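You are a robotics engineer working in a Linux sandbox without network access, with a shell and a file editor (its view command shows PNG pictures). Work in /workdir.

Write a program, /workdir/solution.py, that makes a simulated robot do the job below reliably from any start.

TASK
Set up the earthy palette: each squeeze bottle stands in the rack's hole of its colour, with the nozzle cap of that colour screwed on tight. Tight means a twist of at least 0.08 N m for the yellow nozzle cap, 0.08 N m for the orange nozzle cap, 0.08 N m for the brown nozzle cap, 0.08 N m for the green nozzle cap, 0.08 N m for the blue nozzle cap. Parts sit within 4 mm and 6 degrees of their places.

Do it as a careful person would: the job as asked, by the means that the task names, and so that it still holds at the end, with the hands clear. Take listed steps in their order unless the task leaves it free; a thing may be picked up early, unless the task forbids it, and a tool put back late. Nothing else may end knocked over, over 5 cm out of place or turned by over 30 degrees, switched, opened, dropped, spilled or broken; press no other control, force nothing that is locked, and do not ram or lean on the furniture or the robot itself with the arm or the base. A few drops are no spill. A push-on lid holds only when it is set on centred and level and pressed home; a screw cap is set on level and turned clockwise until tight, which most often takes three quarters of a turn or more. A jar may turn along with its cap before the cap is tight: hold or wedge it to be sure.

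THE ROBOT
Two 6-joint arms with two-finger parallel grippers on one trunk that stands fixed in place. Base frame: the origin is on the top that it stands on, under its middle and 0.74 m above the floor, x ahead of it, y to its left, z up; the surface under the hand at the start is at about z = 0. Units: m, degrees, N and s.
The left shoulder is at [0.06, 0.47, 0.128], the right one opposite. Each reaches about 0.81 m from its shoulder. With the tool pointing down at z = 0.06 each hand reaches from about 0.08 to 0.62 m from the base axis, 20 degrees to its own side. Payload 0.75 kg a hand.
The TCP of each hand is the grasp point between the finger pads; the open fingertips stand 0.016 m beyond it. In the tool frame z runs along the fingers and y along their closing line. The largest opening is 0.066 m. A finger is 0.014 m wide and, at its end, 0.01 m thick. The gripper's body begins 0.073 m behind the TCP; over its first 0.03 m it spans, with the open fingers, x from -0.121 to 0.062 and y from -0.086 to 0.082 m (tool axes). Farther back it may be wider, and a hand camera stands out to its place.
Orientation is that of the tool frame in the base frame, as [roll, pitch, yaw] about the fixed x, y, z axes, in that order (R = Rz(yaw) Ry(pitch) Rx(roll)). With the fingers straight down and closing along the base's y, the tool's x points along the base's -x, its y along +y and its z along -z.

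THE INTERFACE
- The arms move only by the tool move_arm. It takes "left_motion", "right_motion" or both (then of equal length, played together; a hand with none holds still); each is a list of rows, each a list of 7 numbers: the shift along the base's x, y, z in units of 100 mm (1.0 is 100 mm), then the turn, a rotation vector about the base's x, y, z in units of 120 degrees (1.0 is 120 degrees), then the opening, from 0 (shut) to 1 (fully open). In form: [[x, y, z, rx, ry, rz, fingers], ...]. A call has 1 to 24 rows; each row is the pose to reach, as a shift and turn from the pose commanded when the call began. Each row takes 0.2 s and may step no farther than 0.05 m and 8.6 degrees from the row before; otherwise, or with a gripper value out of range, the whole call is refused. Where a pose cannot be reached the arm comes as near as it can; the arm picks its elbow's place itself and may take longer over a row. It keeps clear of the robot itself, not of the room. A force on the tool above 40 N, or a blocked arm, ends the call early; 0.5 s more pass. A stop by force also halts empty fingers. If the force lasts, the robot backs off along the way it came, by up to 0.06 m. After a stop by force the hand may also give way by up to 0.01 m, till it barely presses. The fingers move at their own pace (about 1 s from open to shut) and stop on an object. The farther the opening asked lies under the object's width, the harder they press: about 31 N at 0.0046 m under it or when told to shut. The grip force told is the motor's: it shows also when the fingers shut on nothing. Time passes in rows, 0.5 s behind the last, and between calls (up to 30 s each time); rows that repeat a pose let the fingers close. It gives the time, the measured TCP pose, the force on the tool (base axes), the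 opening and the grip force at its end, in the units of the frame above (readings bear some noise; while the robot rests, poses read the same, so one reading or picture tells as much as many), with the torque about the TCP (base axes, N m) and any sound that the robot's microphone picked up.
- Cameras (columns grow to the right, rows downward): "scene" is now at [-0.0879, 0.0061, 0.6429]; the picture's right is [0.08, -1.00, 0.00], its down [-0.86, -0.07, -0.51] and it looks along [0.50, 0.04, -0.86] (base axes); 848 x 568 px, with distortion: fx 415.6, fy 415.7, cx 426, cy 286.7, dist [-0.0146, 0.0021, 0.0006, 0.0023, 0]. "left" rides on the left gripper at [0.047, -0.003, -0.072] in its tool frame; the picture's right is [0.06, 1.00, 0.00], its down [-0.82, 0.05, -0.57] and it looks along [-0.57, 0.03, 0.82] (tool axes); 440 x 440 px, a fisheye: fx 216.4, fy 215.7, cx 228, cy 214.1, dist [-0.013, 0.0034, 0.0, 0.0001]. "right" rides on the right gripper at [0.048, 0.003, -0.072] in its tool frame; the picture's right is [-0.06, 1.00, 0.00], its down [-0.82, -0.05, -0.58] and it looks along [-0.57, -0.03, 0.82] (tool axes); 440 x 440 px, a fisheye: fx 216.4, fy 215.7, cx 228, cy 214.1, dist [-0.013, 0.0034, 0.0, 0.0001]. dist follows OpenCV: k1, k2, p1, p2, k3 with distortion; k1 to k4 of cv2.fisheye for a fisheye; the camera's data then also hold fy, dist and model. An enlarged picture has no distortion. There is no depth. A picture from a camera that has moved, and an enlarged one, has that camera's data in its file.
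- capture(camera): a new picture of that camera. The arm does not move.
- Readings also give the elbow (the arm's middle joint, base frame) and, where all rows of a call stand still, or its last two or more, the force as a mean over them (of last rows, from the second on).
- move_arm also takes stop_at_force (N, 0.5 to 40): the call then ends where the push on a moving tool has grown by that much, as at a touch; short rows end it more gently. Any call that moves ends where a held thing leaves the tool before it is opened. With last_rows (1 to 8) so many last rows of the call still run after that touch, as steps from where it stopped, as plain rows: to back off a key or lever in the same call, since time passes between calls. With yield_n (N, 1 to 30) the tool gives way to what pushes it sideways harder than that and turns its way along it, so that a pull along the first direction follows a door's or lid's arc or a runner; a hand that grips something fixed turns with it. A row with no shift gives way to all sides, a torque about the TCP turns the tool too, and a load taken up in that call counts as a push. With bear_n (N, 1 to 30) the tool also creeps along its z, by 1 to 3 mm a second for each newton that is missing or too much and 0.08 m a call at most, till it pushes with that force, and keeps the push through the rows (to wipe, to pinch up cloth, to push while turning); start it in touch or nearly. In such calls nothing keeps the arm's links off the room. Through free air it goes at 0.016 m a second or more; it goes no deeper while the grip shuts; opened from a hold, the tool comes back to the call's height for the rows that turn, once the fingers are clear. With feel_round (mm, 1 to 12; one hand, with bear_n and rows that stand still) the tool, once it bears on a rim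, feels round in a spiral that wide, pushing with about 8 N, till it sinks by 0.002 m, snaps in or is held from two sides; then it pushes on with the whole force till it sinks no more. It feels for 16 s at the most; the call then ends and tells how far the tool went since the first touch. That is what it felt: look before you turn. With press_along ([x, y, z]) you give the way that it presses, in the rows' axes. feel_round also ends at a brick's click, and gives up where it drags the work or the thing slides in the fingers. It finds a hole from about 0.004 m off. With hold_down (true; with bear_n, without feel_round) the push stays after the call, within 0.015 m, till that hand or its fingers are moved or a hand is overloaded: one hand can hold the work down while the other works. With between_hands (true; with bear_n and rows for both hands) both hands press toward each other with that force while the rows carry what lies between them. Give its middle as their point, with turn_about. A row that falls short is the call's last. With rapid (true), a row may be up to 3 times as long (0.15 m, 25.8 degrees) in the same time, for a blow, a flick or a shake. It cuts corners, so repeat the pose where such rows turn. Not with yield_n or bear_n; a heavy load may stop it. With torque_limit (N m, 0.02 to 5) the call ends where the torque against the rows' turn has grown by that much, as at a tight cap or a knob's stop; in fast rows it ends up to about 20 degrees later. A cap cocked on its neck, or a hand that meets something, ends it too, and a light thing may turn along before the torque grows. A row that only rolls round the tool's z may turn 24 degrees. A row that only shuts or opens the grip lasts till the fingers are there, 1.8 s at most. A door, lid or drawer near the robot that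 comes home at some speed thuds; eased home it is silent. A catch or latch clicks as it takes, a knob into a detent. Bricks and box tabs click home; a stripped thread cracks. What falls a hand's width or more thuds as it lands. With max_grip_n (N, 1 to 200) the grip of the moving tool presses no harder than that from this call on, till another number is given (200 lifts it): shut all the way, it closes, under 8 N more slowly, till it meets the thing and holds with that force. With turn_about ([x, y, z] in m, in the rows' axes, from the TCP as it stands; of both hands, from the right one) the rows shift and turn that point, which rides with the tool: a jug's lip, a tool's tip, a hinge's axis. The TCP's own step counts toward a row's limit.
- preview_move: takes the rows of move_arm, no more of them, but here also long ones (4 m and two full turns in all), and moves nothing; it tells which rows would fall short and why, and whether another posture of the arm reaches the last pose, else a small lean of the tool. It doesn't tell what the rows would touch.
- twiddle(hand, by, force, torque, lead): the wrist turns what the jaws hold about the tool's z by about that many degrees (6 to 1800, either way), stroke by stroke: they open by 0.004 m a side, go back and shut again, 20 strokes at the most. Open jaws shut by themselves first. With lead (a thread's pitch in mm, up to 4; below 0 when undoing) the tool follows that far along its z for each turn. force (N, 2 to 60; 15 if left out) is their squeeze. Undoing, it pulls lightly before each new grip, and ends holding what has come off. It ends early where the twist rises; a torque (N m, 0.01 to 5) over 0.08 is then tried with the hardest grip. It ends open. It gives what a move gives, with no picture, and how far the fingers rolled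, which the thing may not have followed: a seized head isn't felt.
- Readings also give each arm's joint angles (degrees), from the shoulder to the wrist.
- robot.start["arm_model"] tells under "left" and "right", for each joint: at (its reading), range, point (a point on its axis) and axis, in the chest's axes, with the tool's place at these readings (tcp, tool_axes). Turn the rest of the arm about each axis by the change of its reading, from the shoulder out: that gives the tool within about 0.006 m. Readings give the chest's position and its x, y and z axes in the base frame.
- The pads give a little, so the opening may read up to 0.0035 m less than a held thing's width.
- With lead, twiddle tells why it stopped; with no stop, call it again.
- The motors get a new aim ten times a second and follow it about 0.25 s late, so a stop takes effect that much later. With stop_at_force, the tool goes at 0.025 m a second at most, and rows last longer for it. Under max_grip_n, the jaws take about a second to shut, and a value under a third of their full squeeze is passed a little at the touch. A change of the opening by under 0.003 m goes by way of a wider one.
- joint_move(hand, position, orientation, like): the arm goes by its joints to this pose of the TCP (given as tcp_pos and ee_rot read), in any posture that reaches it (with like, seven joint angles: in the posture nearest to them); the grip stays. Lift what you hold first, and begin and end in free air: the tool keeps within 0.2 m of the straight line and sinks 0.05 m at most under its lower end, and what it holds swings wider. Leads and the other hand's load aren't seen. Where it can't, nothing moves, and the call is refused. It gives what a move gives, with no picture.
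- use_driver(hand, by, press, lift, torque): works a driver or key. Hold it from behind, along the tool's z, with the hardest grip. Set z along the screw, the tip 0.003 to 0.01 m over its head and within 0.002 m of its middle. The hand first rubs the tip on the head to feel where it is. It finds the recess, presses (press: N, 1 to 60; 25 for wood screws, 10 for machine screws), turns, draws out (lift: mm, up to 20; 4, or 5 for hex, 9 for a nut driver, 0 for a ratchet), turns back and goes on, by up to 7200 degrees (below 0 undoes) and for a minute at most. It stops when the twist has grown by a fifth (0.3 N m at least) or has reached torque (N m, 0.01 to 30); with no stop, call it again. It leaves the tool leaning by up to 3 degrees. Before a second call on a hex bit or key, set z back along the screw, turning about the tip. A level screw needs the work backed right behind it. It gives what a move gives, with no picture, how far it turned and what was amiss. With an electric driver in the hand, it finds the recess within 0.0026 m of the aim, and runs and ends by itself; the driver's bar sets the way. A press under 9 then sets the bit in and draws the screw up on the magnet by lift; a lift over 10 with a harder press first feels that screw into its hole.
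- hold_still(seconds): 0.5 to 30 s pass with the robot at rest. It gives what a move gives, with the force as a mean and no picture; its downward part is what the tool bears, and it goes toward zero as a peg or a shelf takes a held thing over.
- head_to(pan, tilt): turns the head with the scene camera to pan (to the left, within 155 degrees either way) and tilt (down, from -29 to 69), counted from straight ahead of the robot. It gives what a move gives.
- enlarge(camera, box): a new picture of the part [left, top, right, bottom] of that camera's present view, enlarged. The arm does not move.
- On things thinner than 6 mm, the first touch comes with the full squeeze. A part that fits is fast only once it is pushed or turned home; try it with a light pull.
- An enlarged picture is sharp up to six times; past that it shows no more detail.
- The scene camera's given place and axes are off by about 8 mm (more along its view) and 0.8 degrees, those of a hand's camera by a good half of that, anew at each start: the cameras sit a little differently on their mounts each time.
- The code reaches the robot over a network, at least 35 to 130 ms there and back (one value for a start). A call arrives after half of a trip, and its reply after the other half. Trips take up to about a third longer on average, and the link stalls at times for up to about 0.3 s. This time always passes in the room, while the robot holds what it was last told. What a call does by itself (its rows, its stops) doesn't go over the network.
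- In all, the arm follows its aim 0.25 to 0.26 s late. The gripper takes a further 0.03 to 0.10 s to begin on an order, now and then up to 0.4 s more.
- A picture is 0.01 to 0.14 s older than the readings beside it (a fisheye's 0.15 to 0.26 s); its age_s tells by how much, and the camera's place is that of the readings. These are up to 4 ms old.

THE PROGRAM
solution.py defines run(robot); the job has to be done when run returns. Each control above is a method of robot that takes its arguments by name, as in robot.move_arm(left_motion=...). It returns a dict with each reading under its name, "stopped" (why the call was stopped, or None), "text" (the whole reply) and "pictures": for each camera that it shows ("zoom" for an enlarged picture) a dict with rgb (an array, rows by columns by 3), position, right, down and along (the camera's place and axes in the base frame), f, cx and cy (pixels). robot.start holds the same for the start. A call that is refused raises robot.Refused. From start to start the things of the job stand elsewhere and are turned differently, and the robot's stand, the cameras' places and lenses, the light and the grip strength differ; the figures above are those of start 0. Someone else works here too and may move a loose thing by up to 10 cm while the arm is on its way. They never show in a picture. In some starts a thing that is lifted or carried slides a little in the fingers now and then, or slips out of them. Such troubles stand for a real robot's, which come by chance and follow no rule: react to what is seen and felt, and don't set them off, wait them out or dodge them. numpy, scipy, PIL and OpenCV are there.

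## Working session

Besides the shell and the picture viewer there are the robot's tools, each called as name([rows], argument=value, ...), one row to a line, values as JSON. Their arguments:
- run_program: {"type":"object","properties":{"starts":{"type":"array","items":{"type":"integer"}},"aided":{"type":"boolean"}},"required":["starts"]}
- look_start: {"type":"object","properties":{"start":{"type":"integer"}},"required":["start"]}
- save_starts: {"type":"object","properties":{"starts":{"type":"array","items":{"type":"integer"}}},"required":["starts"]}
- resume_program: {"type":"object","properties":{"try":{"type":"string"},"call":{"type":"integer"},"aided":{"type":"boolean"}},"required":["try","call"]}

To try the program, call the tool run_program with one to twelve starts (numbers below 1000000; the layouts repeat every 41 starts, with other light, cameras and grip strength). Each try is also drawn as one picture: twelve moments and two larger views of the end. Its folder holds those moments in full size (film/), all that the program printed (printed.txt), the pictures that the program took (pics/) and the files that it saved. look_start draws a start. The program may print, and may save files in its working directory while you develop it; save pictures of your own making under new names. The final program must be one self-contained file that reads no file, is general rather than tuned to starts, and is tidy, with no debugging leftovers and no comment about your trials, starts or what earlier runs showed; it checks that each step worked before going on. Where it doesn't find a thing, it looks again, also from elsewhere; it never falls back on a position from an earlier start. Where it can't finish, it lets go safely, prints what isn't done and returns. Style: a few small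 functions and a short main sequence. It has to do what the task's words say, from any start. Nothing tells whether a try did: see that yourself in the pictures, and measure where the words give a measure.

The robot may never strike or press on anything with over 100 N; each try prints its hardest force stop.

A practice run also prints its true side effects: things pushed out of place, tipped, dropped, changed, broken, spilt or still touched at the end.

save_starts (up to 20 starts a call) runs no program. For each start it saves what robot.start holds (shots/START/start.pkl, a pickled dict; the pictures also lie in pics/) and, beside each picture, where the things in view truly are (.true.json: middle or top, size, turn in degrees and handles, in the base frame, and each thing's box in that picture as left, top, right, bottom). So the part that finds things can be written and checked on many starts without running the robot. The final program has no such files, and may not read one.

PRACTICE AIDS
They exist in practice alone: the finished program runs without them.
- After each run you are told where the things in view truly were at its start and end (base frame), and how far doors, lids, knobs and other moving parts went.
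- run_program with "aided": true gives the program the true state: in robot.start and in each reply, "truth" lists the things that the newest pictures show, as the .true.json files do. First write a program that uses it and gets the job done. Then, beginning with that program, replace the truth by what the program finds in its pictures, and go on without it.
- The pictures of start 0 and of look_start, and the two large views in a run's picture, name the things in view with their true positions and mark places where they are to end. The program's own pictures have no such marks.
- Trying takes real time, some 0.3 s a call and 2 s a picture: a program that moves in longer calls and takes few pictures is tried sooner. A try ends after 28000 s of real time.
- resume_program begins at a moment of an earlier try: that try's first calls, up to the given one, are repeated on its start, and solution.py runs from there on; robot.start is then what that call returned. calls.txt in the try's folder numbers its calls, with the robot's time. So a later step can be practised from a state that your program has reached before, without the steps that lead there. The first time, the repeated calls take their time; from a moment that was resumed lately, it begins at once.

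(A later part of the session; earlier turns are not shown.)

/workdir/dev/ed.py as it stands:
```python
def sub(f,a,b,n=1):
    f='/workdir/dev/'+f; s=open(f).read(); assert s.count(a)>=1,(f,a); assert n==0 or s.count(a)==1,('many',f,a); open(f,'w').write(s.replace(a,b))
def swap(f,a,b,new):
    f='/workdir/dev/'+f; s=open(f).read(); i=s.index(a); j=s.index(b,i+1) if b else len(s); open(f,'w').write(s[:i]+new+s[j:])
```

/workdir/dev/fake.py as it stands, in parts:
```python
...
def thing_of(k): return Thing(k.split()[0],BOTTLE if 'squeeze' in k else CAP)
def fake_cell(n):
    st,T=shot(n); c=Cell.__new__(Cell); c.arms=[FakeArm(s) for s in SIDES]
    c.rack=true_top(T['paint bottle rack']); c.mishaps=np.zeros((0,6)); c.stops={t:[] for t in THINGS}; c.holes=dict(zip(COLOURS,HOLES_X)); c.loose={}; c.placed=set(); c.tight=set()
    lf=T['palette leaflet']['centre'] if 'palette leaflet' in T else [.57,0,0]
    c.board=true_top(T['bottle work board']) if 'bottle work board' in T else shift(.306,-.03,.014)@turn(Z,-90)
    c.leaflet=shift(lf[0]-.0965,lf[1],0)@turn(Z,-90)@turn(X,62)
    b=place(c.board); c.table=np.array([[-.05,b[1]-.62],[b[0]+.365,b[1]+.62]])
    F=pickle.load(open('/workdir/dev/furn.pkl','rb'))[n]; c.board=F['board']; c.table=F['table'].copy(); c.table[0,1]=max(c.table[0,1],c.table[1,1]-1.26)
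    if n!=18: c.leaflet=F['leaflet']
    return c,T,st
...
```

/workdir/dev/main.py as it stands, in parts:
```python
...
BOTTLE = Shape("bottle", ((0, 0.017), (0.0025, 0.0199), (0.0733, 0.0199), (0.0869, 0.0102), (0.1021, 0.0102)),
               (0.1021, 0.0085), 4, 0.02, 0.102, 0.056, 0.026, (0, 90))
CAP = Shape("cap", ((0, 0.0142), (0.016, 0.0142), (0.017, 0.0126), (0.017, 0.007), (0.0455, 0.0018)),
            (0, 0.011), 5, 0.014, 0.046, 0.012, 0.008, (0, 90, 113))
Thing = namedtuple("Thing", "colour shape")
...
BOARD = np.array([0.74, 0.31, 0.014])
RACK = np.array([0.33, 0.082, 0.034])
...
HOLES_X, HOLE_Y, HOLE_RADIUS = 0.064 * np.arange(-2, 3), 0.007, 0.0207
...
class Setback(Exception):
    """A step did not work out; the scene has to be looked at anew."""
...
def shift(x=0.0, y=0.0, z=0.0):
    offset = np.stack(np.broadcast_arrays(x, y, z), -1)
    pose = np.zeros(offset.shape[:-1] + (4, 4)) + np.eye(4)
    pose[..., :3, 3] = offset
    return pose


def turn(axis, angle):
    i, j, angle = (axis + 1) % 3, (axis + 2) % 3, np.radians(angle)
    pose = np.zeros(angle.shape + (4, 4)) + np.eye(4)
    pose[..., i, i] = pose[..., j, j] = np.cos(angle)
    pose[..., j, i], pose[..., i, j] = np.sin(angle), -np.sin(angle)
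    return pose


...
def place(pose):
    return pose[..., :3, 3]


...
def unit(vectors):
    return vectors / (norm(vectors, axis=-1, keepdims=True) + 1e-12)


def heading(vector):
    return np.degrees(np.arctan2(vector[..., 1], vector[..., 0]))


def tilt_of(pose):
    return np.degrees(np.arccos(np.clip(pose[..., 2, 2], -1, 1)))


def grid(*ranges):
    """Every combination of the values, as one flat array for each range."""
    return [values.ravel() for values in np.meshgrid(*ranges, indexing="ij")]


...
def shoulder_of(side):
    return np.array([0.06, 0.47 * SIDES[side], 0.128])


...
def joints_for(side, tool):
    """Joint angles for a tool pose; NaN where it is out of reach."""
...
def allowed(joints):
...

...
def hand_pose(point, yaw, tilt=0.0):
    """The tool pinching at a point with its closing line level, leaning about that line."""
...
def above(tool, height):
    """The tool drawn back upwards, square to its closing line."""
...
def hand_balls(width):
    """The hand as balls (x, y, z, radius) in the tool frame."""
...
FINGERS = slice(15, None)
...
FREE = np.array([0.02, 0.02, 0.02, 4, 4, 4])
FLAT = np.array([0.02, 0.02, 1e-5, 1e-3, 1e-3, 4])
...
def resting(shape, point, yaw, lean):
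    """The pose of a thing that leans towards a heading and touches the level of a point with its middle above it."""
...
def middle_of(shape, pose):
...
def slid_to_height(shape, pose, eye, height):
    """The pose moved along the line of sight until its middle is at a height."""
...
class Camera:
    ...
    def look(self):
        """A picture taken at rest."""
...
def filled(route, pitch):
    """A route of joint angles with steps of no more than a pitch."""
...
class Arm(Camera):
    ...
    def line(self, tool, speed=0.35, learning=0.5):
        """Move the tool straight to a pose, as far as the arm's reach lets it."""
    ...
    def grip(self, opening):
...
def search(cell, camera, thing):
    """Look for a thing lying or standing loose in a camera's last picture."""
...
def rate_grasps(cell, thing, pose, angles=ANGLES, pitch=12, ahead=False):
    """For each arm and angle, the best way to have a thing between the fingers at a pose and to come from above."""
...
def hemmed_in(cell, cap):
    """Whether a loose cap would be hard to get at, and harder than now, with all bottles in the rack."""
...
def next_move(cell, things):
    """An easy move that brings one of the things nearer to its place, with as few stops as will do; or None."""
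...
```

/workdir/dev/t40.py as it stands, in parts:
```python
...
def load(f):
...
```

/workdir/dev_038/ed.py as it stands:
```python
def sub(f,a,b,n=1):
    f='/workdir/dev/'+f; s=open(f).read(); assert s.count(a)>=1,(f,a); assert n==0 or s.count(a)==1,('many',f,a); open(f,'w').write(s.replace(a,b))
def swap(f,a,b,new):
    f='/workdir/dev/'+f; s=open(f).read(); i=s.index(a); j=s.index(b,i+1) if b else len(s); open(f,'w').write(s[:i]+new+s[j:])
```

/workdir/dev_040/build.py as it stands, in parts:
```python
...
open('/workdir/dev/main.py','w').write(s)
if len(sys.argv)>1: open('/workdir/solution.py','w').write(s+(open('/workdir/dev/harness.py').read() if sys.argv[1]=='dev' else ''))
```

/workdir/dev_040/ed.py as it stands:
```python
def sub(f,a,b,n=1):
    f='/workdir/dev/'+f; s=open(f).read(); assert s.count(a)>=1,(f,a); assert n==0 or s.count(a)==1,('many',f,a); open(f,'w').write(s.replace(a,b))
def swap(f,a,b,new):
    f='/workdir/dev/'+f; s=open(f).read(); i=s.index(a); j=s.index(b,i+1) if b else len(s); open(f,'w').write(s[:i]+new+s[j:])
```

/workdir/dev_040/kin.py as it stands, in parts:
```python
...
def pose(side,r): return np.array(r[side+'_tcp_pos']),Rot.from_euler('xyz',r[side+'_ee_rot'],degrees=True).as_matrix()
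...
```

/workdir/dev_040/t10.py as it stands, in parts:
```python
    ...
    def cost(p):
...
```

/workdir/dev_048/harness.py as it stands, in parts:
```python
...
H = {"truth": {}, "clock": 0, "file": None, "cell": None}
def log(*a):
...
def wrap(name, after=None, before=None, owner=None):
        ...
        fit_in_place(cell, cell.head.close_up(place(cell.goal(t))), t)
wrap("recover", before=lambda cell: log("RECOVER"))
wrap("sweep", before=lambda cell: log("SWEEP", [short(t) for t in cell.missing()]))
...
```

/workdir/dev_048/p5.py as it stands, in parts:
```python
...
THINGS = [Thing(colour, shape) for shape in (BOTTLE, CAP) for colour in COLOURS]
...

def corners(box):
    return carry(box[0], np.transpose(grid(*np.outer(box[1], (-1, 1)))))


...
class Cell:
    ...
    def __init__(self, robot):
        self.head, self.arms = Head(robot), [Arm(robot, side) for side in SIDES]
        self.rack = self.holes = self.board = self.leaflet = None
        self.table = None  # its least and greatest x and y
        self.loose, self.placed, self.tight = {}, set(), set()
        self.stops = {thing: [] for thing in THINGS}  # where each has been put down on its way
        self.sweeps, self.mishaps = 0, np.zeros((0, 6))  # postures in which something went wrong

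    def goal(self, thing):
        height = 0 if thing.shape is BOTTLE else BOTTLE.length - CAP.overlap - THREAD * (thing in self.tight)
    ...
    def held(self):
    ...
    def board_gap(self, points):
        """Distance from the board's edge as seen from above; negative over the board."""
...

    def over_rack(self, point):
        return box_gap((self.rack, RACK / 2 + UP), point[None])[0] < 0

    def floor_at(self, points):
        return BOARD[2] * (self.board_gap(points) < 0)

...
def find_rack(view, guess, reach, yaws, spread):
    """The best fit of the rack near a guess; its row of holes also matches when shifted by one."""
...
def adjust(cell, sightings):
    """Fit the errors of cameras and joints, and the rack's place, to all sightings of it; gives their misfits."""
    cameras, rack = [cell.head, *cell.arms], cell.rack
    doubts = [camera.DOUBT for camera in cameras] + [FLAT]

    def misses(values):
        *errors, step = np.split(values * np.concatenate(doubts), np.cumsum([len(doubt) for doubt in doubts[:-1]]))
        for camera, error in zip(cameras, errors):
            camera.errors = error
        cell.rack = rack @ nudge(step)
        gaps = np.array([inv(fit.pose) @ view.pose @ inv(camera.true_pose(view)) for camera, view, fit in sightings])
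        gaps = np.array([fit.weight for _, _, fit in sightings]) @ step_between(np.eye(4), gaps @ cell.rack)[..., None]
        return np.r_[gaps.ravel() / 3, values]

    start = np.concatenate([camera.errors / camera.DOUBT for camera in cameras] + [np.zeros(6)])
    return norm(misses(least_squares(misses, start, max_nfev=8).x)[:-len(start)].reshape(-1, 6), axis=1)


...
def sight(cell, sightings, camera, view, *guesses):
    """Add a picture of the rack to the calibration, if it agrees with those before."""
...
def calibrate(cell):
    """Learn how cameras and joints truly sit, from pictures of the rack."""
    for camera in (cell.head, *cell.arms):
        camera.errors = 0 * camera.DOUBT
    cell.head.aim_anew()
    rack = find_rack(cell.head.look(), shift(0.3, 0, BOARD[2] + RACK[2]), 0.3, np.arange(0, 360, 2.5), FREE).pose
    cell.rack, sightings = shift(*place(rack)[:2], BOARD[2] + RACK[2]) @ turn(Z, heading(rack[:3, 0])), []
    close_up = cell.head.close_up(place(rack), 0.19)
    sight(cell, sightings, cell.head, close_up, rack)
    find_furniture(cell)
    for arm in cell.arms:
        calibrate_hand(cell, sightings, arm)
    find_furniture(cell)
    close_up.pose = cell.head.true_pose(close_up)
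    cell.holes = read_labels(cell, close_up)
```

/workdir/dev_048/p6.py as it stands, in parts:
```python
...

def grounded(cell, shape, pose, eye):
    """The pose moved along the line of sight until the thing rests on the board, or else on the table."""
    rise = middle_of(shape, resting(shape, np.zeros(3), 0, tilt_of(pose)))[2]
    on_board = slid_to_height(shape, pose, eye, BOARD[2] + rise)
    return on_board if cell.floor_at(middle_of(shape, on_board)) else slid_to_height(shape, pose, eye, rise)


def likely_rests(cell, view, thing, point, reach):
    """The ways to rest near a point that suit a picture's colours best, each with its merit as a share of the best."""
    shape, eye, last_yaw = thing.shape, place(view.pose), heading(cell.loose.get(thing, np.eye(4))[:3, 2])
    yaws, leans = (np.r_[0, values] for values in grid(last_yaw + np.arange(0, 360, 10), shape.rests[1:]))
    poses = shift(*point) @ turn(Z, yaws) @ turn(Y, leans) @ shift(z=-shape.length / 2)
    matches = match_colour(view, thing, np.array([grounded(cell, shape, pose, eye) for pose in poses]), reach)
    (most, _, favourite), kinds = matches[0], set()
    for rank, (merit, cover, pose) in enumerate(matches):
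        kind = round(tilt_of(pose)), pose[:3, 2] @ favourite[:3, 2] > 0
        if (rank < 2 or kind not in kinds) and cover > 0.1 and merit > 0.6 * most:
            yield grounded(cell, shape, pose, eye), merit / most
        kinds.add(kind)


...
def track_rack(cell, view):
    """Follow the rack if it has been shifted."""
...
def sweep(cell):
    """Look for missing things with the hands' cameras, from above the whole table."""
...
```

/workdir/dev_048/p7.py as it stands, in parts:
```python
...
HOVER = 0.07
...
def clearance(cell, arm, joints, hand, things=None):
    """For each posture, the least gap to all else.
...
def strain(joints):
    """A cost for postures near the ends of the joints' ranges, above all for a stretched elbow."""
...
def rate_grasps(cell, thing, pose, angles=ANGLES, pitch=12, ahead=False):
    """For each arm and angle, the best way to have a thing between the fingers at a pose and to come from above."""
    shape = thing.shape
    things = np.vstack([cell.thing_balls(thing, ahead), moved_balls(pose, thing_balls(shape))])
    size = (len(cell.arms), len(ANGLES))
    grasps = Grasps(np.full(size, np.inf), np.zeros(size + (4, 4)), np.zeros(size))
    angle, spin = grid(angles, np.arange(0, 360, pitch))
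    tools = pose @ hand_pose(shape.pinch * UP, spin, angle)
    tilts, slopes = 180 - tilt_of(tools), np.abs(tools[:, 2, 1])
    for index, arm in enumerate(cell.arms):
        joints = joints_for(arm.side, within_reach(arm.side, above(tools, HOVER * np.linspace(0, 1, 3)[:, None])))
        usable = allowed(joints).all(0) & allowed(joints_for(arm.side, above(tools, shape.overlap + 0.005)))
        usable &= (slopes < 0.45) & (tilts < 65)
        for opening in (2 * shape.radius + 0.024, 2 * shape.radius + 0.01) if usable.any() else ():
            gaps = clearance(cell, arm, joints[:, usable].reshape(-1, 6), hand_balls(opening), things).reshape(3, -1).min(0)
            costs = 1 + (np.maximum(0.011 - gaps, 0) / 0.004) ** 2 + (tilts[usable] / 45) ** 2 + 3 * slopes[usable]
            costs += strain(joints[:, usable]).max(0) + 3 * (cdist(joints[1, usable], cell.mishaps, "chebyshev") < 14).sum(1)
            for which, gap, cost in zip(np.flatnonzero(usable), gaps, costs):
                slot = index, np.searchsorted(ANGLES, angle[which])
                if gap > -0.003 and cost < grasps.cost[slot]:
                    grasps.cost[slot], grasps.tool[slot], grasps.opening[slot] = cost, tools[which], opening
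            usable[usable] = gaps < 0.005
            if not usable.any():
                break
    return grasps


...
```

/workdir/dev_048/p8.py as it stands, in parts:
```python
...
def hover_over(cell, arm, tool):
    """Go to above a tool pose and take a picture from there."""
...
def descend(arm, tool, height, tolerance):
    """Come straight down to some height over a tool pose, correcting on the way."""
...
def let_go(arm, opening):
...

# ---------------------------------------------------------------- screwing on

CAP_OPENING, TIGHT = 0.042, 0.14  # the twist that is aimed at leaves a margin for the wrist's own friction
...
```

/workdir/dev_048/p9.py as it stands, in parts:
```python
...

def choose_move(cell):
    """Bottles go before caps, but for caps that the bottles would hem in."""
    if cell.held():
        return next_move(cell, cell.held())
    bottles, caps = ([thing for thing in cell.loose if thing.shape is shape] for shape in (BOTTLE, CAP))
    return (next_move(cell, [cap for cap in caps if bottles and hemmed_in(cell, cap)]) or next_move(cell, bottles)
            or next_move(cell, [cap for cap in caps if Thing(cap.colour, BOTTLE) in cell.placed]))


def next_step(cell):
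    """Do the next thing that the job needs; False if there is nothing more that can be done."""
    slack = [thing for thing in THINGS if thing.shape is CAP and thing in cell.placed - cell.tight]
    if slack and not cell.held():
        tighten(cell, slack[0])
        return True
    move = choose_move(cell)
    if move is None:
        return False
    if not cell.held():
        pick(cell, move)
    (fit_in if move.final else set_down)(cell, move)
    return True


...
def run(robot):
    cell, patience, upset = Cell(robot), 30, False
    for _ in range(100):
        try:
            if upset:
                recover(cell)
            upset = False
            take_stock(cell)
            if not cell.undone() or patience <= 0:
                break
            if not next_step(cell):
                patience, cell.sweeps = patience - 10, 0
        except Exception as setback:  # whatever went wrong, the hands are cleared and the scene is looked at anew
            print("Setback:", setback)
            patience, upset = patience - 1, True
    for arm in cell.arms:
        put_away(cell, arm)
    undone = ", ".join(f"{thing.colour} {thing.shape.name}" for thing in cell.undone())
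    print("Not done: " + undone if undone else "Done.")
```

```bash
cd /workdir/dev; cat > e17.py <<'E'
from ed import *
# --- things at the board's edge
swap('p6.py','def grounded(','def likely_rests(','''def grounded(cell, shape, pose, eye):
    """The pose moved along the line of sight until the thing rests on the board or wholly beside it, as suits best."""
    rise = middle_of(shape, resting(shape, np.zeros(3), 0, tilt_of(pose)))[2]
    poses = np.array([slid_to_height(shape, pose, eye, floor + rise) for floor in (BOARD[2], 0)])
    return poses[int(cell.board_gap(middle_of(shape, poses)).sum() > 0.8 * shape.radius)]


''')
sub('p9.py','''                patience, cell.sweeps = patience - 10, 0
''','''                patience -= 10
                cell.loose.clear()
                sweep(cell)
''')
# --- a rack on the board's edge
sub('p5.py','''def corners(box):''','''def levelled(rack):
    return shift(*place(rack)[:2], BOARD[2] + RACK[2]) @ turn(Z, heading(rack[:3, 0]))


def tipped(rack):
    return tilt_of(rack) > 2.5


def corners(box):''')
sub('p5.py','''    cameras, rack = [cell.head, *cell.arms], cell.rack
    doubts = [camera.DOUBT for camera in cameras] + [FLAT]
''','''    cameras = [cell.head, *cell.arms]
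    rack, spread = (cell.rack, FREE) if tipped(cell.rack) else (levelled(cell.rack), FLAT)
    doubts = [camera.DOUBT for camera in cameras] + [spread]
''')
sub('p5.py','''    rack = find_rack(cell.head.look(), shift(0.3, 0, BOARD[2] + RACK[2]), 0.3, np.arange(0, 360, 2.5), FREE).pose
    cell.rack, sightings = shift(*place(rack)[:2], BOARD[2] + RACK[2]) @ turn(Z, heading(rack[:3, 0])), []
    close_up = cell.head.close_up(place(rack), 0.19)
    sight(cell, sightings, cell.head, close_up, rack)
''','''    cell.rack = find_rack(cell.head.look(), levelled(shift(0.3)), 0.3, np.arange(0, 360, 2.5), FREE).pose
    close_up, sightings = cell.head.close_up(place(cell.rack), 0.19), []
    sight(cell, sightings, cell.head, close_up, cell.rack)
''')
sub('p5.py','''        self.sweeps, self.mishaps = 0, np.zeros((0, 6))  # postures in which something went wrong
''','''        self.sweeps, self.mishaps = 0, np.zeros((0, 6))  # postures in which something went wrong
        self.rack_drawn = False
''')
sub('p5.py','''    def floor_at(self, points):''','''    def near_mishaps(self, joints):
        return (cdist(joints, self.mishaps, "chebyshev") < 14).sum(1)

    def floor_at(self, points):''')
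sub('p7.py','''3 * (cdist(joints[1, usable], cell.mishaps, "chebyshev") < 14).sum(1)''','''3 * cell.near_mishaps(joints[1, usable])''')
sub('p8.py','''# ---------------------------------------------------------------- screwing on
''','''# ---------------------------------------------------------------- steadying the rack

WALL_OPENING, LONGEST_DRAW = 0.046, 0.04


def plan_draw(cell):
    """For a rack that teeters on the board's edge: an arm, its grasp of a wall between two holes and the rack's new pose."""
    centre, inner = place(inv(cell.board) @ cell.rack)[:2], BOARD[:2] / 2 - LONGEST_DRAW
    way = cell.board[:2, :2] @ (np.clip(centre, -inner, inner) - centre)
    if cell.rack_drawn or cell.placed or norm(way) < LONGEST_DRAW / 2:
        return None
    goal, options = shift(*unit(way) * min(norm(way), LONGEST_DRAW)) @ levelled(cell.rack), []
    for arm in cell.arms:
        for x, yaw in zip(*grid((HOLES_X[1:] + HOLES_X[:-1]) / 2, (-90, 90))):
            grasp = hand_pose(np.array([x, HOLE_Y, -0.006]), yaw)
            joints = joints_for(arm.side, above(np.array([cell.rack, goal] * 2) @ grasp, (0, 0, HOVER, HOVER)))
            if allowed(joints).all() and not cell.near_mishaps(joints).any():
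                if clearance(cell, arm, joints, hand_balls(WALL_OPENING)[:FINGERS.start]).min() > 0:
                    overhang = cell.board_gap(place(cell.rack @ grasp)[None])[0]
                    options.append((strain(joints).max() + 20 * overhang, arm, grasp, goal))
    return min(options, key=lambda option: option[0])[1:] if options else None


def draw_rack(cell, arm, grasp, goal):
    """Draw the rack a little way on to the board, so that it does not tip over when it is filled."""
    arm.opening = WALL_OPENING
    track_rack(cell, hover_over(cell, arm, cell.rack @ grasp))
    descend(arm, cell.rack @ grasp, 0, 0.0015)
    arm.grip(0)
    if not 0.018 < arm.width < 0.038:
        raise Setback("the fingers did not close on the rack")
    if tipped(cell.rack):
        cell.holes, cell.loose = None, {}  # a level rack makes for a better calibration
    cell.rack_drawn = True
    arm.line(goal @ grasp, 0.1, 0.0)
    cell.rack = goal
    let_go(arm, WALL_OPENING)


# ---------------------------------------------------------------- screwing on
''')
sub('p9.py','''    move = choose_move(cell)
    if move is None:''','''    if draw := plan_draw(cell):
        draw_rack(cell, *draw)
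        return True
    move = choose_move(cell)
    if move is None:''')
sub('fake.py','c.mishaps=np.zeros((0,6)); c.stops={t:[] for t in THINGS}; c.holes','c.rack_drawn=False; c.mishaps=np.zeros((0,6)); c.stops={t:[] for t in THINGS}; c.holes')
sub('harness.py','wrap("recover",','''wrap("draw_rack", lambda r, cell, arm, grasp, goal: log("DRAWN", arm.side, place(grasp) * 1000, place(goal) * 1000, H["truth"].get("paint bottle rack")), before=lambda cell, *a: log("DRAW tilt %.1f" % tilt_of(cell.rack), H["truth"].get("paint bottle rack")))
wrap("recover",''')
E
python e17.py; python build.py dev; cat > t52.py <<'E'
from fake import *
YAWS=pickle.load(open('/workdir/dev/yaws.pkl','rb'))
print(sorted({k[0] for k in YAWS}), len(pickle.load(open('/workdir/dev/furn.pkl','rb'))))
for n in (38,16,30,2):
    c,T,st=fake_cell(n)
    for k,t in T.items():
        if 'squeeze' in k or 'nozzle' in k:
            th=thing_of(k); yaw=YAWS.get((n,k),0) if t['tilt'] else 0
            c.loose[th]=shift(*t['centre'])@turn(Z,yaw)@turn(Y,t['tilt'])@shift(z=-th.shape.length/2)
    for dx in (0,-.02,-.05):
        r=c.rack; c.rack=shift(dx)@r
        d=plan_draw(c); print(n,dx,d and (d[0].side,place(d[1]),heading(d[1][:3,0]),place(d[2])-place(c.rack), joints_for(d[0].side,c.rack@d[1]))); c.rack=r
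E
OMP_NUM_THREADS=1 python t52.py
```

```text
[0, 1, 2, 3, 4, 6, 8, 9, 10, 11, 12, 13, 14, 16, 17, 18, 19, 20, 21, 22, 23, 24, 28, 29] 30Traceback (most recent call last):
  File "/workdir/dev/t52.py", line 5, in <module>
    c,T,st=fake_cell(n)
           ~~~~~~~~~^^^
  File "/workdir/dev/fake.py", line 13, in fake_cell
    F=pickle.load(open('/workdir/dev/furn.pkl','rb'))[n]; c.board=F['board']; c.table=F['table'].copy(); c.table[0,1]=max(c.table[0,1],c.table[1,1]-1.26)
      ~~~~~~~~~~~~~~~~~~~~~~~~~~~~~~~~~~~~~~~~~~~~~~~^^^
KeyError: 38
```

```bash
cd /workdir/dev; python - <<'E'
from ed import *
sub('fake.py',"    F=pickle.load(open('/workdir/dev/furn.pkl','rb'))[n];","    if n>29: return c,T,st\n    F=pickle.load(open('/workdir/dev/furn.pkl','rb'))[n];")
E
OMP_NUM_THREADS=1 python t52.py
```

```text
[0, 1, 2, 3, 4, 6, 8, 9, 10, 11, 12, 13, 14, 16, 17, 18, 19, 20, 21, 22, 23, 24, 28, 29] 30
38 0 ('left', array([0.1 , 0.01, 0.  ]), np.float64(90.00000000000001), array([0.04, 0.  , 0.  ]), array([-66.42,   8.76, 114.76,  -0.  ,  56.48,  31.58]))
38 -0.02 ('left', array([0.1 , 0.01, 0.  ]), np.float64(90.00000000000001), array([0.04, 0.  , 0.  ]), array([-69.44,   7.55, 116.47,  -0.  ,  55.99,  28.56]))
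38 -0.05 ('left', array([0.1 , 0.01, 0.  ]), np.float64(90.00000000000001), array([0.04, 0.  , 0.  ]), array([-74.21,   6.04, 118.55,  -0.  ,  55.41,  23.79]))
16 0 None
16 -0.02 ('left', array([0.1 , 0.01, 0.  ]), np.float64(90.00000000000001), array([0.03, 0.  , 0.  ]), array([-71.11,   7.34, 116.75,   0.  ,  55.91, -59.11]))
16 -0.05 ('left', array([0.1 , 0.01, 0.  ]), np.float64(90.00000000000001), array([0.04, 0.  , 0.  ]), array([-75.93,   5.97, 118.65,   0.  ,  55.38, -63.93]))
30 0 None
30 -0.02 ('left', array([0.1 , 0.01, 0.  ]), np.float64(90.00000000000001), array([ 0.03, -0.  ,  0.  ]), array([-58.89,  13.17, 108.33,   0.  ,  58.5 , -10.89]))
30 -0.05 ('left', array([0.1 , 0.01, 0.  ]), np.float64(90.00000000000001), array([ 0.04, -0.  ,  0.  ]), array([-62.89,  10.83, 111.79,   0.  ,  57.39, -14.89]))
2 0 None
2 -0.02 None
2 -0.05 ('left', array([-0.1 ,  0.01,  0.  ]), np.float64(-90.00000000000001), array([0.03, 0.  , 0.  ]), array([-55.67,  17.17, 102.22,  -0.  ,  60.61,  36.33]))
```

```bash
cd /workdir/dev; cat > e18.py <<'E'
from ed import *
swap('p9.py','def choose_move(','def next_step(','''def choose_move(cell):
    """Bottles go before caps, but for caps that the bottles would hem in; holes beyond the board's edge are filled last."""
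    if cell.held():
        return next_move(cell, cell.held())
    bottles, caps = ([thing for thing in cell.loose if thing.shape is shape] for shape in (BOTTLE, CAP))
    return (next_move(cell, [cap for cap in caps if bottles and hemmed_in(cell, cap)])
            or next_move(cell, [bottle for bottle in bottles if cell.overhang(cell.goal(bottle)) < 0.03])
            or next_move(cell, bottles)
            or next_move(cell, [cap for cap in caps if Thing(cap.colour, BOTTLE) in cell.placed]))


''')
sub('p5.py','''    def over_rack(self, point):''','''    def overhang(self, pose):
        return self.board_gap(place(pose)[None])[0]

    def over_rack(self, point):''')
sub('p8.py','''                    overhang = cell.board_gap(place(cell.rack @ grasp)[None])[0]
                    options.append((strain(joints).max() + 20 * overhang, arm, grasp, goal))''','''                    options.append((strain(joints).max() + 20 * cell.overhang(cell.rack @ grasp), arm, grasp, goal))''')
E
python e18.py; python build.py dev
```

```text
(no output)
```

run_program(starts=[530,531], aided=true)

```text
start 530: the program ran to its end; ended at 998 s after 606 calls; force stops 0; side effects: none; picture: runs/051_start530/film.png
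truly, at the start (base frame, m): paint bottle rack middle [0.106, 0.151, 0.031], turned -8.0 degrees; yellow squeeze bottle middle [0.34, 0.011, 0.065], turned 131.0 degrees; orange squeeze bottle middle [0.033, 0.298, 0.02], turned -92.0 degrees; brown squeeze bottle middle [0.217, 0.313, 0.065], turned 88.0 degrees; green squeeze bottle middle [0.462, 0.396, 0.02], turned -31.0 degrees; blue squeeze bottle middle [0.363, 0.261, 0.065], turned -158.0 degrees; yellow nozzle cap middle [0.175, -0.213, 0.037], turned 127.0 degrees; orange nozzle cap middle [0.385, -0.254, 0.037], turned -150.0 degrees; brown nozzle cap middle [0.376, -0.159, 0.037], turned -24.0 degrees; green nozzle cap middle [0.197, -0.472, 0.011], turned -42.0 degrees; blue nozzle cap middle [0.273, -0.312, 0.037], turned -26.0 degrees; palette leaflet middle [0.532, -0.052, 0.133], turned -90.0 degrees; bottle work board middle [0.259, -0.052, 0.007], turned -90.0 degrees
truly, at the end (base frame, m): paint bottle rack middle [0.138, 0.151, 0.031], turned -12.0 degrees; yellow squeeze bottle middle [0.015, 0.184, 0.073], turned 130.0 degrees; orange squeeze bottle middle [0.077, 0.171, 0.073], turned -78.0 degrees; brown squeeze bottle middle [0.14, 0.158, 0.073], turned 37.0 degrees; green squeeze bottle middle [0.201, 0.146, 0.073], turned -144.0 degrees; blue squeeze bottle middle [0.263, 0.131, 0.073], turned 165.0 degrees; yellow nozzle cap middle [0.015, 0.184, 0.133], turned 133.0 degrees; orange nozzle cap middle [0.077, 0.171, 0.133], turned 146.0 degrees; brown nozzle cap middle [0.14, 0.158, 0.133], turned -62.0 degrees; green nozzle cap middle [0.201, 0.146, 0.133], turned -79.0 degrees; blue nozzle cap middle [0.263, 0.131, 0.133], turned -36.0 degrees; palette leaflet middle [0.532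, -0.052, 0.133], turned -90.0 degrees
Done.

start 531: the program ran to its end; ended at 1208 s after 530 calls; force stops 0; side effects: none; picture: runs/051_start531/film.png
truly, at the start (base frame, m): paint bottle rack middle [0.352, 0.048, 0.031], turned -90.0 degrees; yellow squeeze bottle middle [0.429, 0.345, 0.065], turned 61.0 degrees; orange squeeze bottle middle [0.15, 0.306, 0.02], turned -87.0 degrees; brown squeeze bottle middle [0.459, 0.022, 0.065], turned 163.0 degrees; green squeeze bottle middle [0.206, 0.234, 0.065], turned 89.0 degrees; blue squeeze bottle middle [0.462, 0.257, 0.065], turned 34.0 degrees; yellow nozzle cap middle [0.272, -0.265, 0.037], turned -109.0 degrees; orange nozzle cap middle [0.545, -0.232, 0.023], turned 159.0 degrees; brown nozzle cap middle [0.205, -0.036, 0.037], turned 132.0 degrees; green nozzle cap middle [0.495, 0.079, 0.037], turned -167.0 degrees; blue nozzle cap middle [0.367, -0.36, 0.023], turned 78.0 degrees; bottle work board middle [0.359, 0.048, 0.007], turned -90.0 degrees; palette leaflet middle [0.637, 0.051, 0.133], turned -90.0 degrees
truly, at the end (base frame, m): paint bottle rack middle [0.352, 0.047, 0.031], turned -90.0 degrees; yellow squeeze bottle middle [0.36, 0.176, 0.073], turned 63.0 degrees; orange squeeze bottle middle [0.029, 0.347, 0.02], turned -101.0 degrees; brown squeeze bottle middle [0.36, 0.047, 0.073], turned 69.0 degrees; green squeeze bottle middle [0.358, -0.018, 0.073], turned 122.0 degrees; blue squeeze bottle middle [0.358, -0.082, 0.073], turned 75.0 degrees; yellow nozzle cap middle [0.36, 0.176, 0.133], turned 23.0 degrees; orange nozzle cap middle [0.545, -0.232, 0.023], turned 159.0 degrees; brown nozzle cap middle [0.36, 0.047, 0.133], turned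 74.0 degrees; green nozzle cap middle [0.358, -0.018, 0.133], turned -168.0 degrees; blue nozzle cap middle [0.358, -0.082, 0.133], turned 35.0 degrees
Setback: the left arm was stopped: stopped in row 6 (left hand): the held thing left the tool; the commanded pose is now the measured one
Setback: the orange bottle is no longer there
Setback: the orange bottle has slipped
Setback: the left arm was stopped: stopped in row 1 (left hand): the held thing left the tool; the commanded pose is now the measured one
Not done: orange bottle, orange cap
```

```bash
cd /workdir; grep -v "locate\|in place\|find_rack" runs/051_start531/log.txt | cut -c1-180 | grep -n -B3 -A25 "MOVE orB" | head -90; echo; grep "DRAW\|TIGHTEN yeC\|TIGHTEN orC" -A9 runs/051_start530/log.txt | grep -v "locate\|hold" | cut -c1-200
```

```text
24- 320    hold [ 1.5 -0.6 -0.1] tilt 1/0 pinch [-0.3 -2.   9.5] [-43.2   0.7 -37.6] True v038
25- 320    sink False [-0.1 -0.5 23.2] 
26- 336    sink True [-0.5  0.6  0. ] 
27: 343 MOVE orB left cost 17.6 [475. 390.  14.] lean 0 tilts [31. 60.] real 368
28- 354   doubted orB  [97.4 -9.7 -1.8] tilt 89/90
29- 354 SETBACK the orange bottle is no longer there
30- 354 RECOVER
31: 363 MOVE orB left cost 11.8 [445.  249.   33.9] lean 90 tilts [15.7 10. ] real 397
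32- 390 SETBACK the orange bottle has slipped
33- 390 RECOVER
34- 391 SETBACK the left arm was stopped: stopped in row 1 (left hand): the held thing left the tool; the commanded pose is now the measured one
35- 391 RECOVER
36- 400 MOVE blC right cost 2.4 home lean 0 tilts [0. 0.] real 461
37- 442    hold [ 5.9  0.1 -1.6] tilt 0/0 pinch [-1.8 -1.2  6.3] [ -0.5   0.2 -57.3] True v045
38- 447    hold [ 1.8 -0.1 -0.1] tilt 1/1 pinch [-2.3 -0.9  7.2] [ -0.5   0.1 -57.3] True v046
39- 447    neck [ 1.   0.  -0.4] tilt 0/0 off hole [ 0.6 -1.  -0.4] rack [-3.8  4.  -0.  -0.   0.   0.6]
40- 458    sink True [0.3 0.7 0.5] true rel [ 0.  0. 66.] tilts 0 0
41- 464 TIGHTEN blC rel 39.0
42- 486     spin 320 tz 0.04 [10.2, 12.5, 19.3] [0.358, -0.081, 0.136] 357.0
43- 501     spin 320 tz 0.05 [1.9, 2.6, 12.9] [0.357, -0.082, 0.134] 320.0
44- 513     spin 60 tz 0.08 [4.7, 5.6, 22.0] [0.358, -0.082, 0.133] 19.0
45- 514     spin 20 tz 0.12 [5.4, 7.1, 21.7] [0.358, -0.082, 0.133] 33.0
46- 515     spin 20 tz 0.18 [9.0, 11.4, 24.0] [0.358, -0.082, 0.133] 39.0
47- 516     spin 20 tz 0.22 [5.7, 4.9, 20.1] [0.358, -0.082, 0.133] 39.0
48- 520 TIGHT blC rel 39.0
49- 524 MOVE brC left cost 5.5 home lean 0 tilts [0. 0.] real 593
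50- 567    hold [-0.4 -0.7  1.1] tilt 1/0 pinch [-0.5 -1.7  5.8] [ -0.1   1.  -57.3] True v049
51- 570    hold [ 0.3 -0.5 -0.2] tilt 1/1 pinch [-0.4 -1.7  6.1] [ -0.1   1.  -57.3] True v050
52- 570    neck [ 0.2 -0.2 -0.4] tilt 0/0 off hole [ 0.7  0.3 -0.4] rack [-4.2  2.5 -0.  -0.   0.   0.2]
53- 582    sink True [-0.   0.1  0.1] true rel [-1. -1. 66.] tilts 1 0
54- 588 TIGHTEN brC rel 354.0
55- 608     spin 320 tz -0.03 [9.6, -14.6, 22.5] [0.36, 0.048, 0.136] 313.0
56- 621     spin 320 tz 0.00 [1.4, -3.5, 14.4] [0.36, 0.049, 0.133] 273.0

 114 DRAW tilt 0.0 {'name': 'paint bottle rack', 'centre': [0.106, 0.151, 0.031], 'size': [0.33, 0.082, 0.034], 'yaw': -8.0, 'tilt': 0, 'foot_top_z': [0.014, 0.048]}
 145 DRAWN left [96.  7.  2.] [146.7 149.7  48. ] {'name': 'paint bottle rack', 'centre': [0.14, 0.152, 0.031], 'size': [0.33, 0.082, 0.034], 'yaw': -9.0, 'tilt': 0, 'foot_top_z': [0.014, 0.048]}
 149 MOVE blB left cost 2.0 home lean 0 tilts [0. 0.] real 158
 177    sink True [0.8 0.5 0.9] 
 183 MOVE brB left cost 2.2 home lean 0 tilts [0. 0.] real 200
--
 420 TIGHTEN yeC rel 357.0
 425    in place yeC 0.53 v045
 434     spin 320 tz 0.00 [-1.0, -0.4, 6.3] [0.014, 0.182, 0.131] 312.0
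 447     spin 320 tz 0.06 [-0.4, -1.9, 8.1] [0.012, 0.185, 0.127] 272.0
 457     spin 60 tz 0.08 [-6.1, -0.4, 14.8] [0.014, 0.183, 0.125] 330.0
 458     spin 20 tz 0.17 [-2.8, 3.1, 11.3] [0.013, 0.181, 0.125] 348.0
 458     spin 20 tz 0.27 [-4.5, 0.9, 11.6] [0.012, 0.18, 0.125] 357.0
 462 TIGHT yeC rel 357.0
 466 MOVE orC right cost 4.6 [235.   0.  14.] lean 0 tilts [0. 0.] real 486
--
 533 TIGHTEN orC rel 146.0
 537    in place orC 0.50 v052
 547     spin 320 tz 0.06 [0.5, 0.6, 14.0] [0.075, 0.172, 0.136] 104.0
 559     spin 320 tz 0.13 [0.9, 3.8, 12.8] [0.073, 0.173, 0.133] 63.0
 569     spin 60 tz 0.07 [-1.8, -0.4, 20.6] [0.074, 0.171, 0.132] 121.0
 570     spin 20 tz 0.18 [-1.6, 1.3, 16.3] [0.074, 0.171, 0.132] 133.0
 571     spin 20 tz 0.16 [-0.9, 0.7, 16.9] [0.074, 0.171, 0.132] 133.0
 572     spin 20 tz 0.19 [-0.5, -5.2, 22.1] [0.074, 0.171, 0.132] 137.0
 576 TIGHT orC rel 137.0
 579 MOVE brC right cost 4.5 [220.   0.  14.] lean 0 tilts [0. 0.] real 610
```

View /workdir/runs/051_start531/film.png

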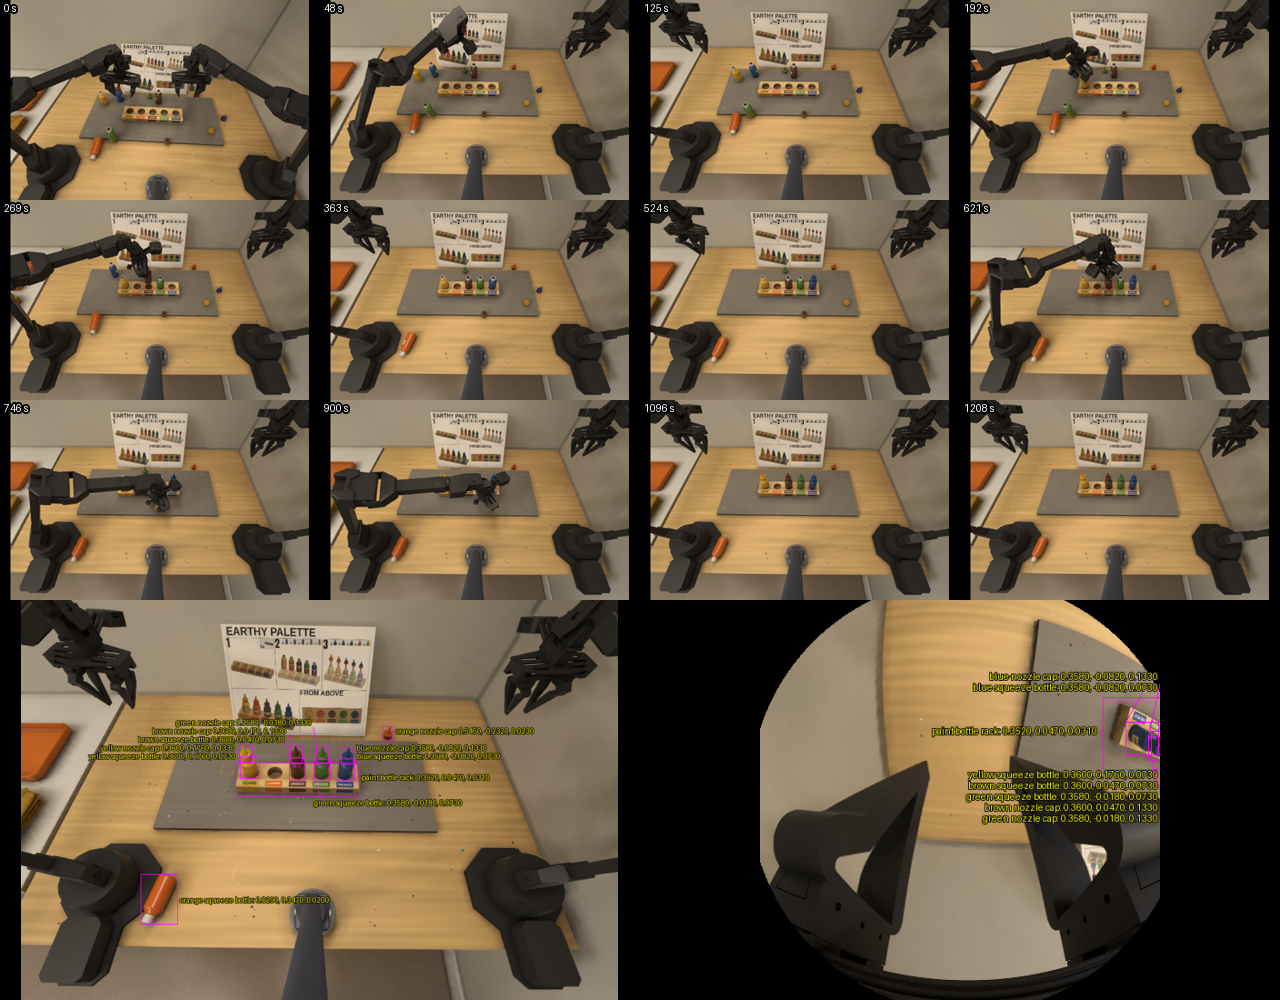

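```bash
cd /workdir; awk '$2>380 && $2<394' runs/051_start531/trace.txt | cut -c1-230; grep -n "SETBACK\|SOUND" runs/051_start531/log.txt | cut -c1-200; echo; grep -h -B0 "has slipped\|held thing left" runs/0[34]*/log.txt | wc -l; grep -l "has slipped\|held thing left" runs/0[345]*/log.txt | wc -l; ls runs/0[345]*/log.txt | wc -l
```

```text
179 380.6 l 15 [ 29.2 291.9  98.3] q [ 87.3 -20.4 138.2  11.8  74.3  73.8] F [1.5, -12.9, 1.7] T [0.36, -0.05, -0.13] w 49.6 
182 383.6 l 2 [ 30.1 298.3  86.5] q [ 88.  -20.2 140.5  10.9  72.1  74.9] F [1.3, -0.3, 7.5] T [0.44, 0.14, -0.06] w 49.6 
183 385.1 l 4 [ 31.8 305.2  44.9] q [ 87.6 -15.7 146.4  11.5  61.6  72.6] F [-0.5, -1.6, 8.2] T [0.37, 0.0, -0.08] w 49.6 
184 386.1 l 2 [ 33.3 308.9  28.1] q [ 87.5 -13.6 148.7  11.7  57.   72.2] F [-0.7, -2.6, 8.3] T [0.4, 0.06, -0.01] w 49.6 
185 387.6 l 1 [ 33.3 309.6  27.3] q [ 87.4 -13.4 148.8  11.7  56.9  72.1] F [-2.6, -3.5, 5.0] T [-0.08, -0.2, -0.07] w 38.7 
186 390.0 l 6 [ 29.3 296.3  95.7] q [ 88.2 -20.9 139.   10.9  74.   75.3] F [0.1, -0.6, -10.4] T [-0.32, -0.04, 0.08] w 0.0 
188 391.3 l 1 [ 29.3 296.   96. ] q [ 88.1 -20.9 139.   10.9  74.   75.2] F [0.0, 0.4, 0.5] T [0.0, 0.03, 0.01] w 0.0 stopped in row 1 (left hand): the held thing left the tool; the commanded pose is now the 
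189 392.1 l 1 [ 29.3 296.   96. ] q [ 88.1 -20.9 139.   10.9  74.   75.2] F [0.4, 2.2, -0.2] T [0.01, 0.0, 0.02] w 0.0 
190 393.1 l 1 [ 29.3 296.   96. ] q [ 88.1 -20.9 139.   10.9  74.   75.2] F [-0.4, 2.0, -0.5] T [0.03, 0.02, 0.01] w 14.9 
31: 156 SETBACK the left arm was stopped: stopped in row 6 (left hand): the held thing left the tool; the commanded pose is now the measured one
60: 354 SETBACK the orange bottle is no longer there
65: 390 SETBACK the orange bottle has slipped
67: 391 SETBACK the left arm was stopped: stopped in row 1 (left hand): the held thing left the tool; the commanded pose is now the measured one

51
18
130
```

```bash
cd /workdir; python - <<'E'
import glob,re
for f in sorted(glob.glob('runs/0[345]*/trace.txt')):
    L=open(f).read().split('\n')
    for i,l in enumerate(L):
        if 'held thing left' in l:
            out=[]
            for k in range(max(0,i-3),i+1):
                m=re.match(r'(\d+) (\S+) (\w) (\d+) \[(.*?)\].* w (\S+)',L[k]); p=m.group(5).split()
                out.append('%s%s z%.0f w%s'%(m.group(3),m.group(4),float(p[2]),m.group(6)))
            print(f[5:-10],m.group(2),' | '.join(out),re.search(r'row \d+',l).group(0))
E
```

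```text
032_start1 197.1 l2 z139 w64.4 | l5 z78 w64.4 | l1 z75 w39.5 | l6 z141 w0.0 row 6
032_start4 173.8 l2 z121 w64.2 | l5 z63 w64.2 | l1 z62 w38.8 | l6 z132 w0.1 row 6
032_start4 230.2 r2 z132 w66.1 | r6 z76 w66.1 | r1 z73 w39.1 | r6 z138 w0.4 row 6
036_start6 406.3 l5 z42 w63.6 | l1 z40 w63.6 | l1 z40 w38.7 | l6 z109 w0.0 row 6
037_start3 287.7 l2 z26 w64.0 | l1 z26 w38.2 | l5 z95 w36.4 | l18 z97 w0.1 row 3
037_start3 312.9 l5 z28 w64.2 | l2 z26 w64.2 | l1 z26 w38.6 | l6 z93 w0.0 row 6
038_start21 278.2 l2 z83 w64.6 | l5 z25 w64.6 | l1 z24 w38.9 | l6 z95 w0.1 row 6
038_start44 256.3 l2 z25 w63.9 | l1 z25 w38.6 | l5 z92 w39.7 | l18 z94 w0.0 row 3
039_start47 195.5 l5 z79 w64.3 | l1 z78 w64.3 | l1 z78 w38.7 | l6 z148 w0.0 row 6
039_start70 181.4 l5 z81 w63.3 | l2 z84 w63.3 | l1 z84 w38.7 | l6 z155 w0.0 row 6
040_start49 254.0 l5 z64 w64.3 | l1 z63 w64.3 | l1 z62 w39.3 | l6 z131 w0.1 row 6
040_start50 319.9 l5 z28 w64.5 | l1 z28 w64.5 | l1 z27 w38.7 | l6 z98 w0.1 row 6
040_start50 402.1 r2 z83 w64.1 | r1 z83 w39.2 | r6 z152 w18.2 | r9 z159 w0.2 row 2
041_start54 157.8 l2 z137 w66.4 | l5 z79 w66.4 | l1 z79 w38.9 | l6 z151 w0.0 row 6
041_start54 263.7 l5 z24 w63.5 | l1 z23 w39.2 | l6 z93 w17.8 | l16 z99 w0.1 row 1
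042_start93 152.9 l4 z96 w65.9 | l2 z76 w65.9 | l1 z74 w39.2 | l6 z142 w0.0 row 6
045_start411 208.1 l4 z86 w63.6 | l2 z67 w63.6 | l1 z66 w38.8 | l6 z134 w0.0 row 6
047_start508 207.8 r5 z96 w66.0 | r2 z76 w66.0 | r1 z74 w39.4 | r7 z147 w0.1 row 7
047_start508 397.3 l2 z46 w64.4 | l1 z46 w38.5 | l6 z116 w0.2 | l1 z116 w0.2 row 1
047_start508 464.9 l2 z78 w63.6 | l1 z77 w39.1 | l6 z147 w0.1 | l1 z147 w0.1 row 1
050_start39 308.0 l2 z23 w64.0 | l1 z22 w38.9 | l6 z87 w38.9 | l13 z104 w0.1 row 8
051_start531 155.6 l4 z99 w66.0 | l2 z82 w66.0 | l1 z80 w39.0 | l6 z150 w0.0 row 6
051_start531 391.3 l2 z28 w49.6 | l1 z27 w38.7 | l6 z96 w0.0 | l1 z96 w0.0 row 1
```

```bash
cd /workdir/dev; cat > t53.py <<'E'
from fake import *
import sys
def base(n=39):
    c,T,st=fake_cell(n); c.placed={t for t in THINGS if t.colour!='orange'}; c.tight={t for t in c.placed if t.shape is CAP}; return c
B,C=Thing('orange',BOTTLE),Thing('orange',CAP)
def cases():
    c=base(); rx,ry,_=place(c.rack); bx=place(c.board)[0]-.155
    for th,lean in ((B,90),(C,90),(C,113),(B,0),(C,0)):
        r=th.shape.radius; nm=th.shape.name[0]+str(lean)
        for g in (0,.005,.01,.02):
            for a in (-104,-45):
                for s in (1,-1)[:1+(lean>0)]:
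                    p=shoulder_of('left')*[1,1,0]+turn(Z,a)[:3,0]*(.105+r+g); yield f'{nm} base{a}{"+-"[s<0]} {g}',th,resting(th.shape,p,a+90*s,lean)
            yield f'{nm} rack {g}',th,resting(th.shape,np.array([rx-.041-r-g,ry+.05,.014]),90,lean)
            yield f'{nm} rackback {g}',th,resting(th.shape,np.array([rx+.041+r+g,ry+.05,.014]),90,lean)
            yield f'{nm} edge {g}',th,resting(th.shape,np.array([bx-r-g,.15,0]),90,lean)
            yield f'{nm} mast {g}',th,resting(th.shape,np.array([.055+r+g,0.01,0]),90,lean)
            yield f'{nm} leaflet {g}',th,resting(th.shape,np.array([place(c.leaflet)[0]-r-g-.004,0.1,0]),90,lean)
if __name__=='__main__':
  for name,th,pose in cases():
    c=base(); c.loose[th]=pose
    if th is C: c.placed.add(B)
    k=rate_grasps(c,th,pose).cost.min()
    if not np.isfinite(k): print(name,end='; ',flush=True)
E
OMP_NUM_THREADS=1 python t53.py
```

```text
b90 base-104+ 0; b90 base-104- 0; b90 base-45+ 0; b90 base-45- 0; b90 rack 0; b90 rackback 0; b90 leaflet 0; b90 base-104+ 0.005; b90 base-104- 0.005; b90 base-45+ 0.005; b90 base-45- 0.005; b90 rack 0.005; b90 rackback 0.005; b90 leaflet 0.005; b90 leaflet 0.01; b90 leaflet 0.02; c90 base-104+ 0; c90 base-104- 0; c90 base-45+ 0; c90 base-45- 0; c90 rack 0; c90 rackback 0; c90 edge 0; c90 mast 0; c90 leaflet 0; c90 base-104+ 0.005; c90 base-104- 0.005; c90 base-45+ 0.005; c90 base-45- 0.005; c90 rack 0.005; c90 rackback 0.005; c90 edge 0.005; c90 mast 0.005; c90 leaflet 0.005; c90 base-104+ 0.01; c90 base-104- 0.01; c90 base-45+ 0.01; c90 base-45- 0.01; c90 rack 0.01; c90 rackback 0.01; c90 leaflet 0.01; c90 base-104+ 0.02; c90 base-104- 0.02; c90 base-45+ 0.02; c90 base-45- 0.02; c90 rackback 0.02; c90 leaflet 0.02; c113 base-104+ 0; c113 base-104- 0; c113 base-45+ 0; c113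 base-45- 0; c113 rack 0; c113 rackback 0; c113 edge 0; c113 mast 0; c113 leaflet 0; c113 base-104+ 0.005; c113 base-104- 0.005; c113 base-45+ 0.005; c113 base-45- 0.005; c113 rack 0.005; c113 rackback 0.005; c113 edge 0.005; c113 mast 0.005; c113 leaflet 0.005; c113 base-104+ 0.01; c113 base-104- 0.01; c113 base-45+ 0.01; c113 base-45- 0.01; c113 rack 0.01; c113 rackback 0.01; c113 leaflet 0.01; c113 base-104+ 0.02; c113 base-104- 0.02; c113 base-45+ 0.02; c113 base-45- 0.02; c113 rackback 0.02; c113 leaflet 0.02; c0 leaflet 0; c0 leaflet 0.005; c0 leaflet 0.01; c0 leaflet 0.02; 
```

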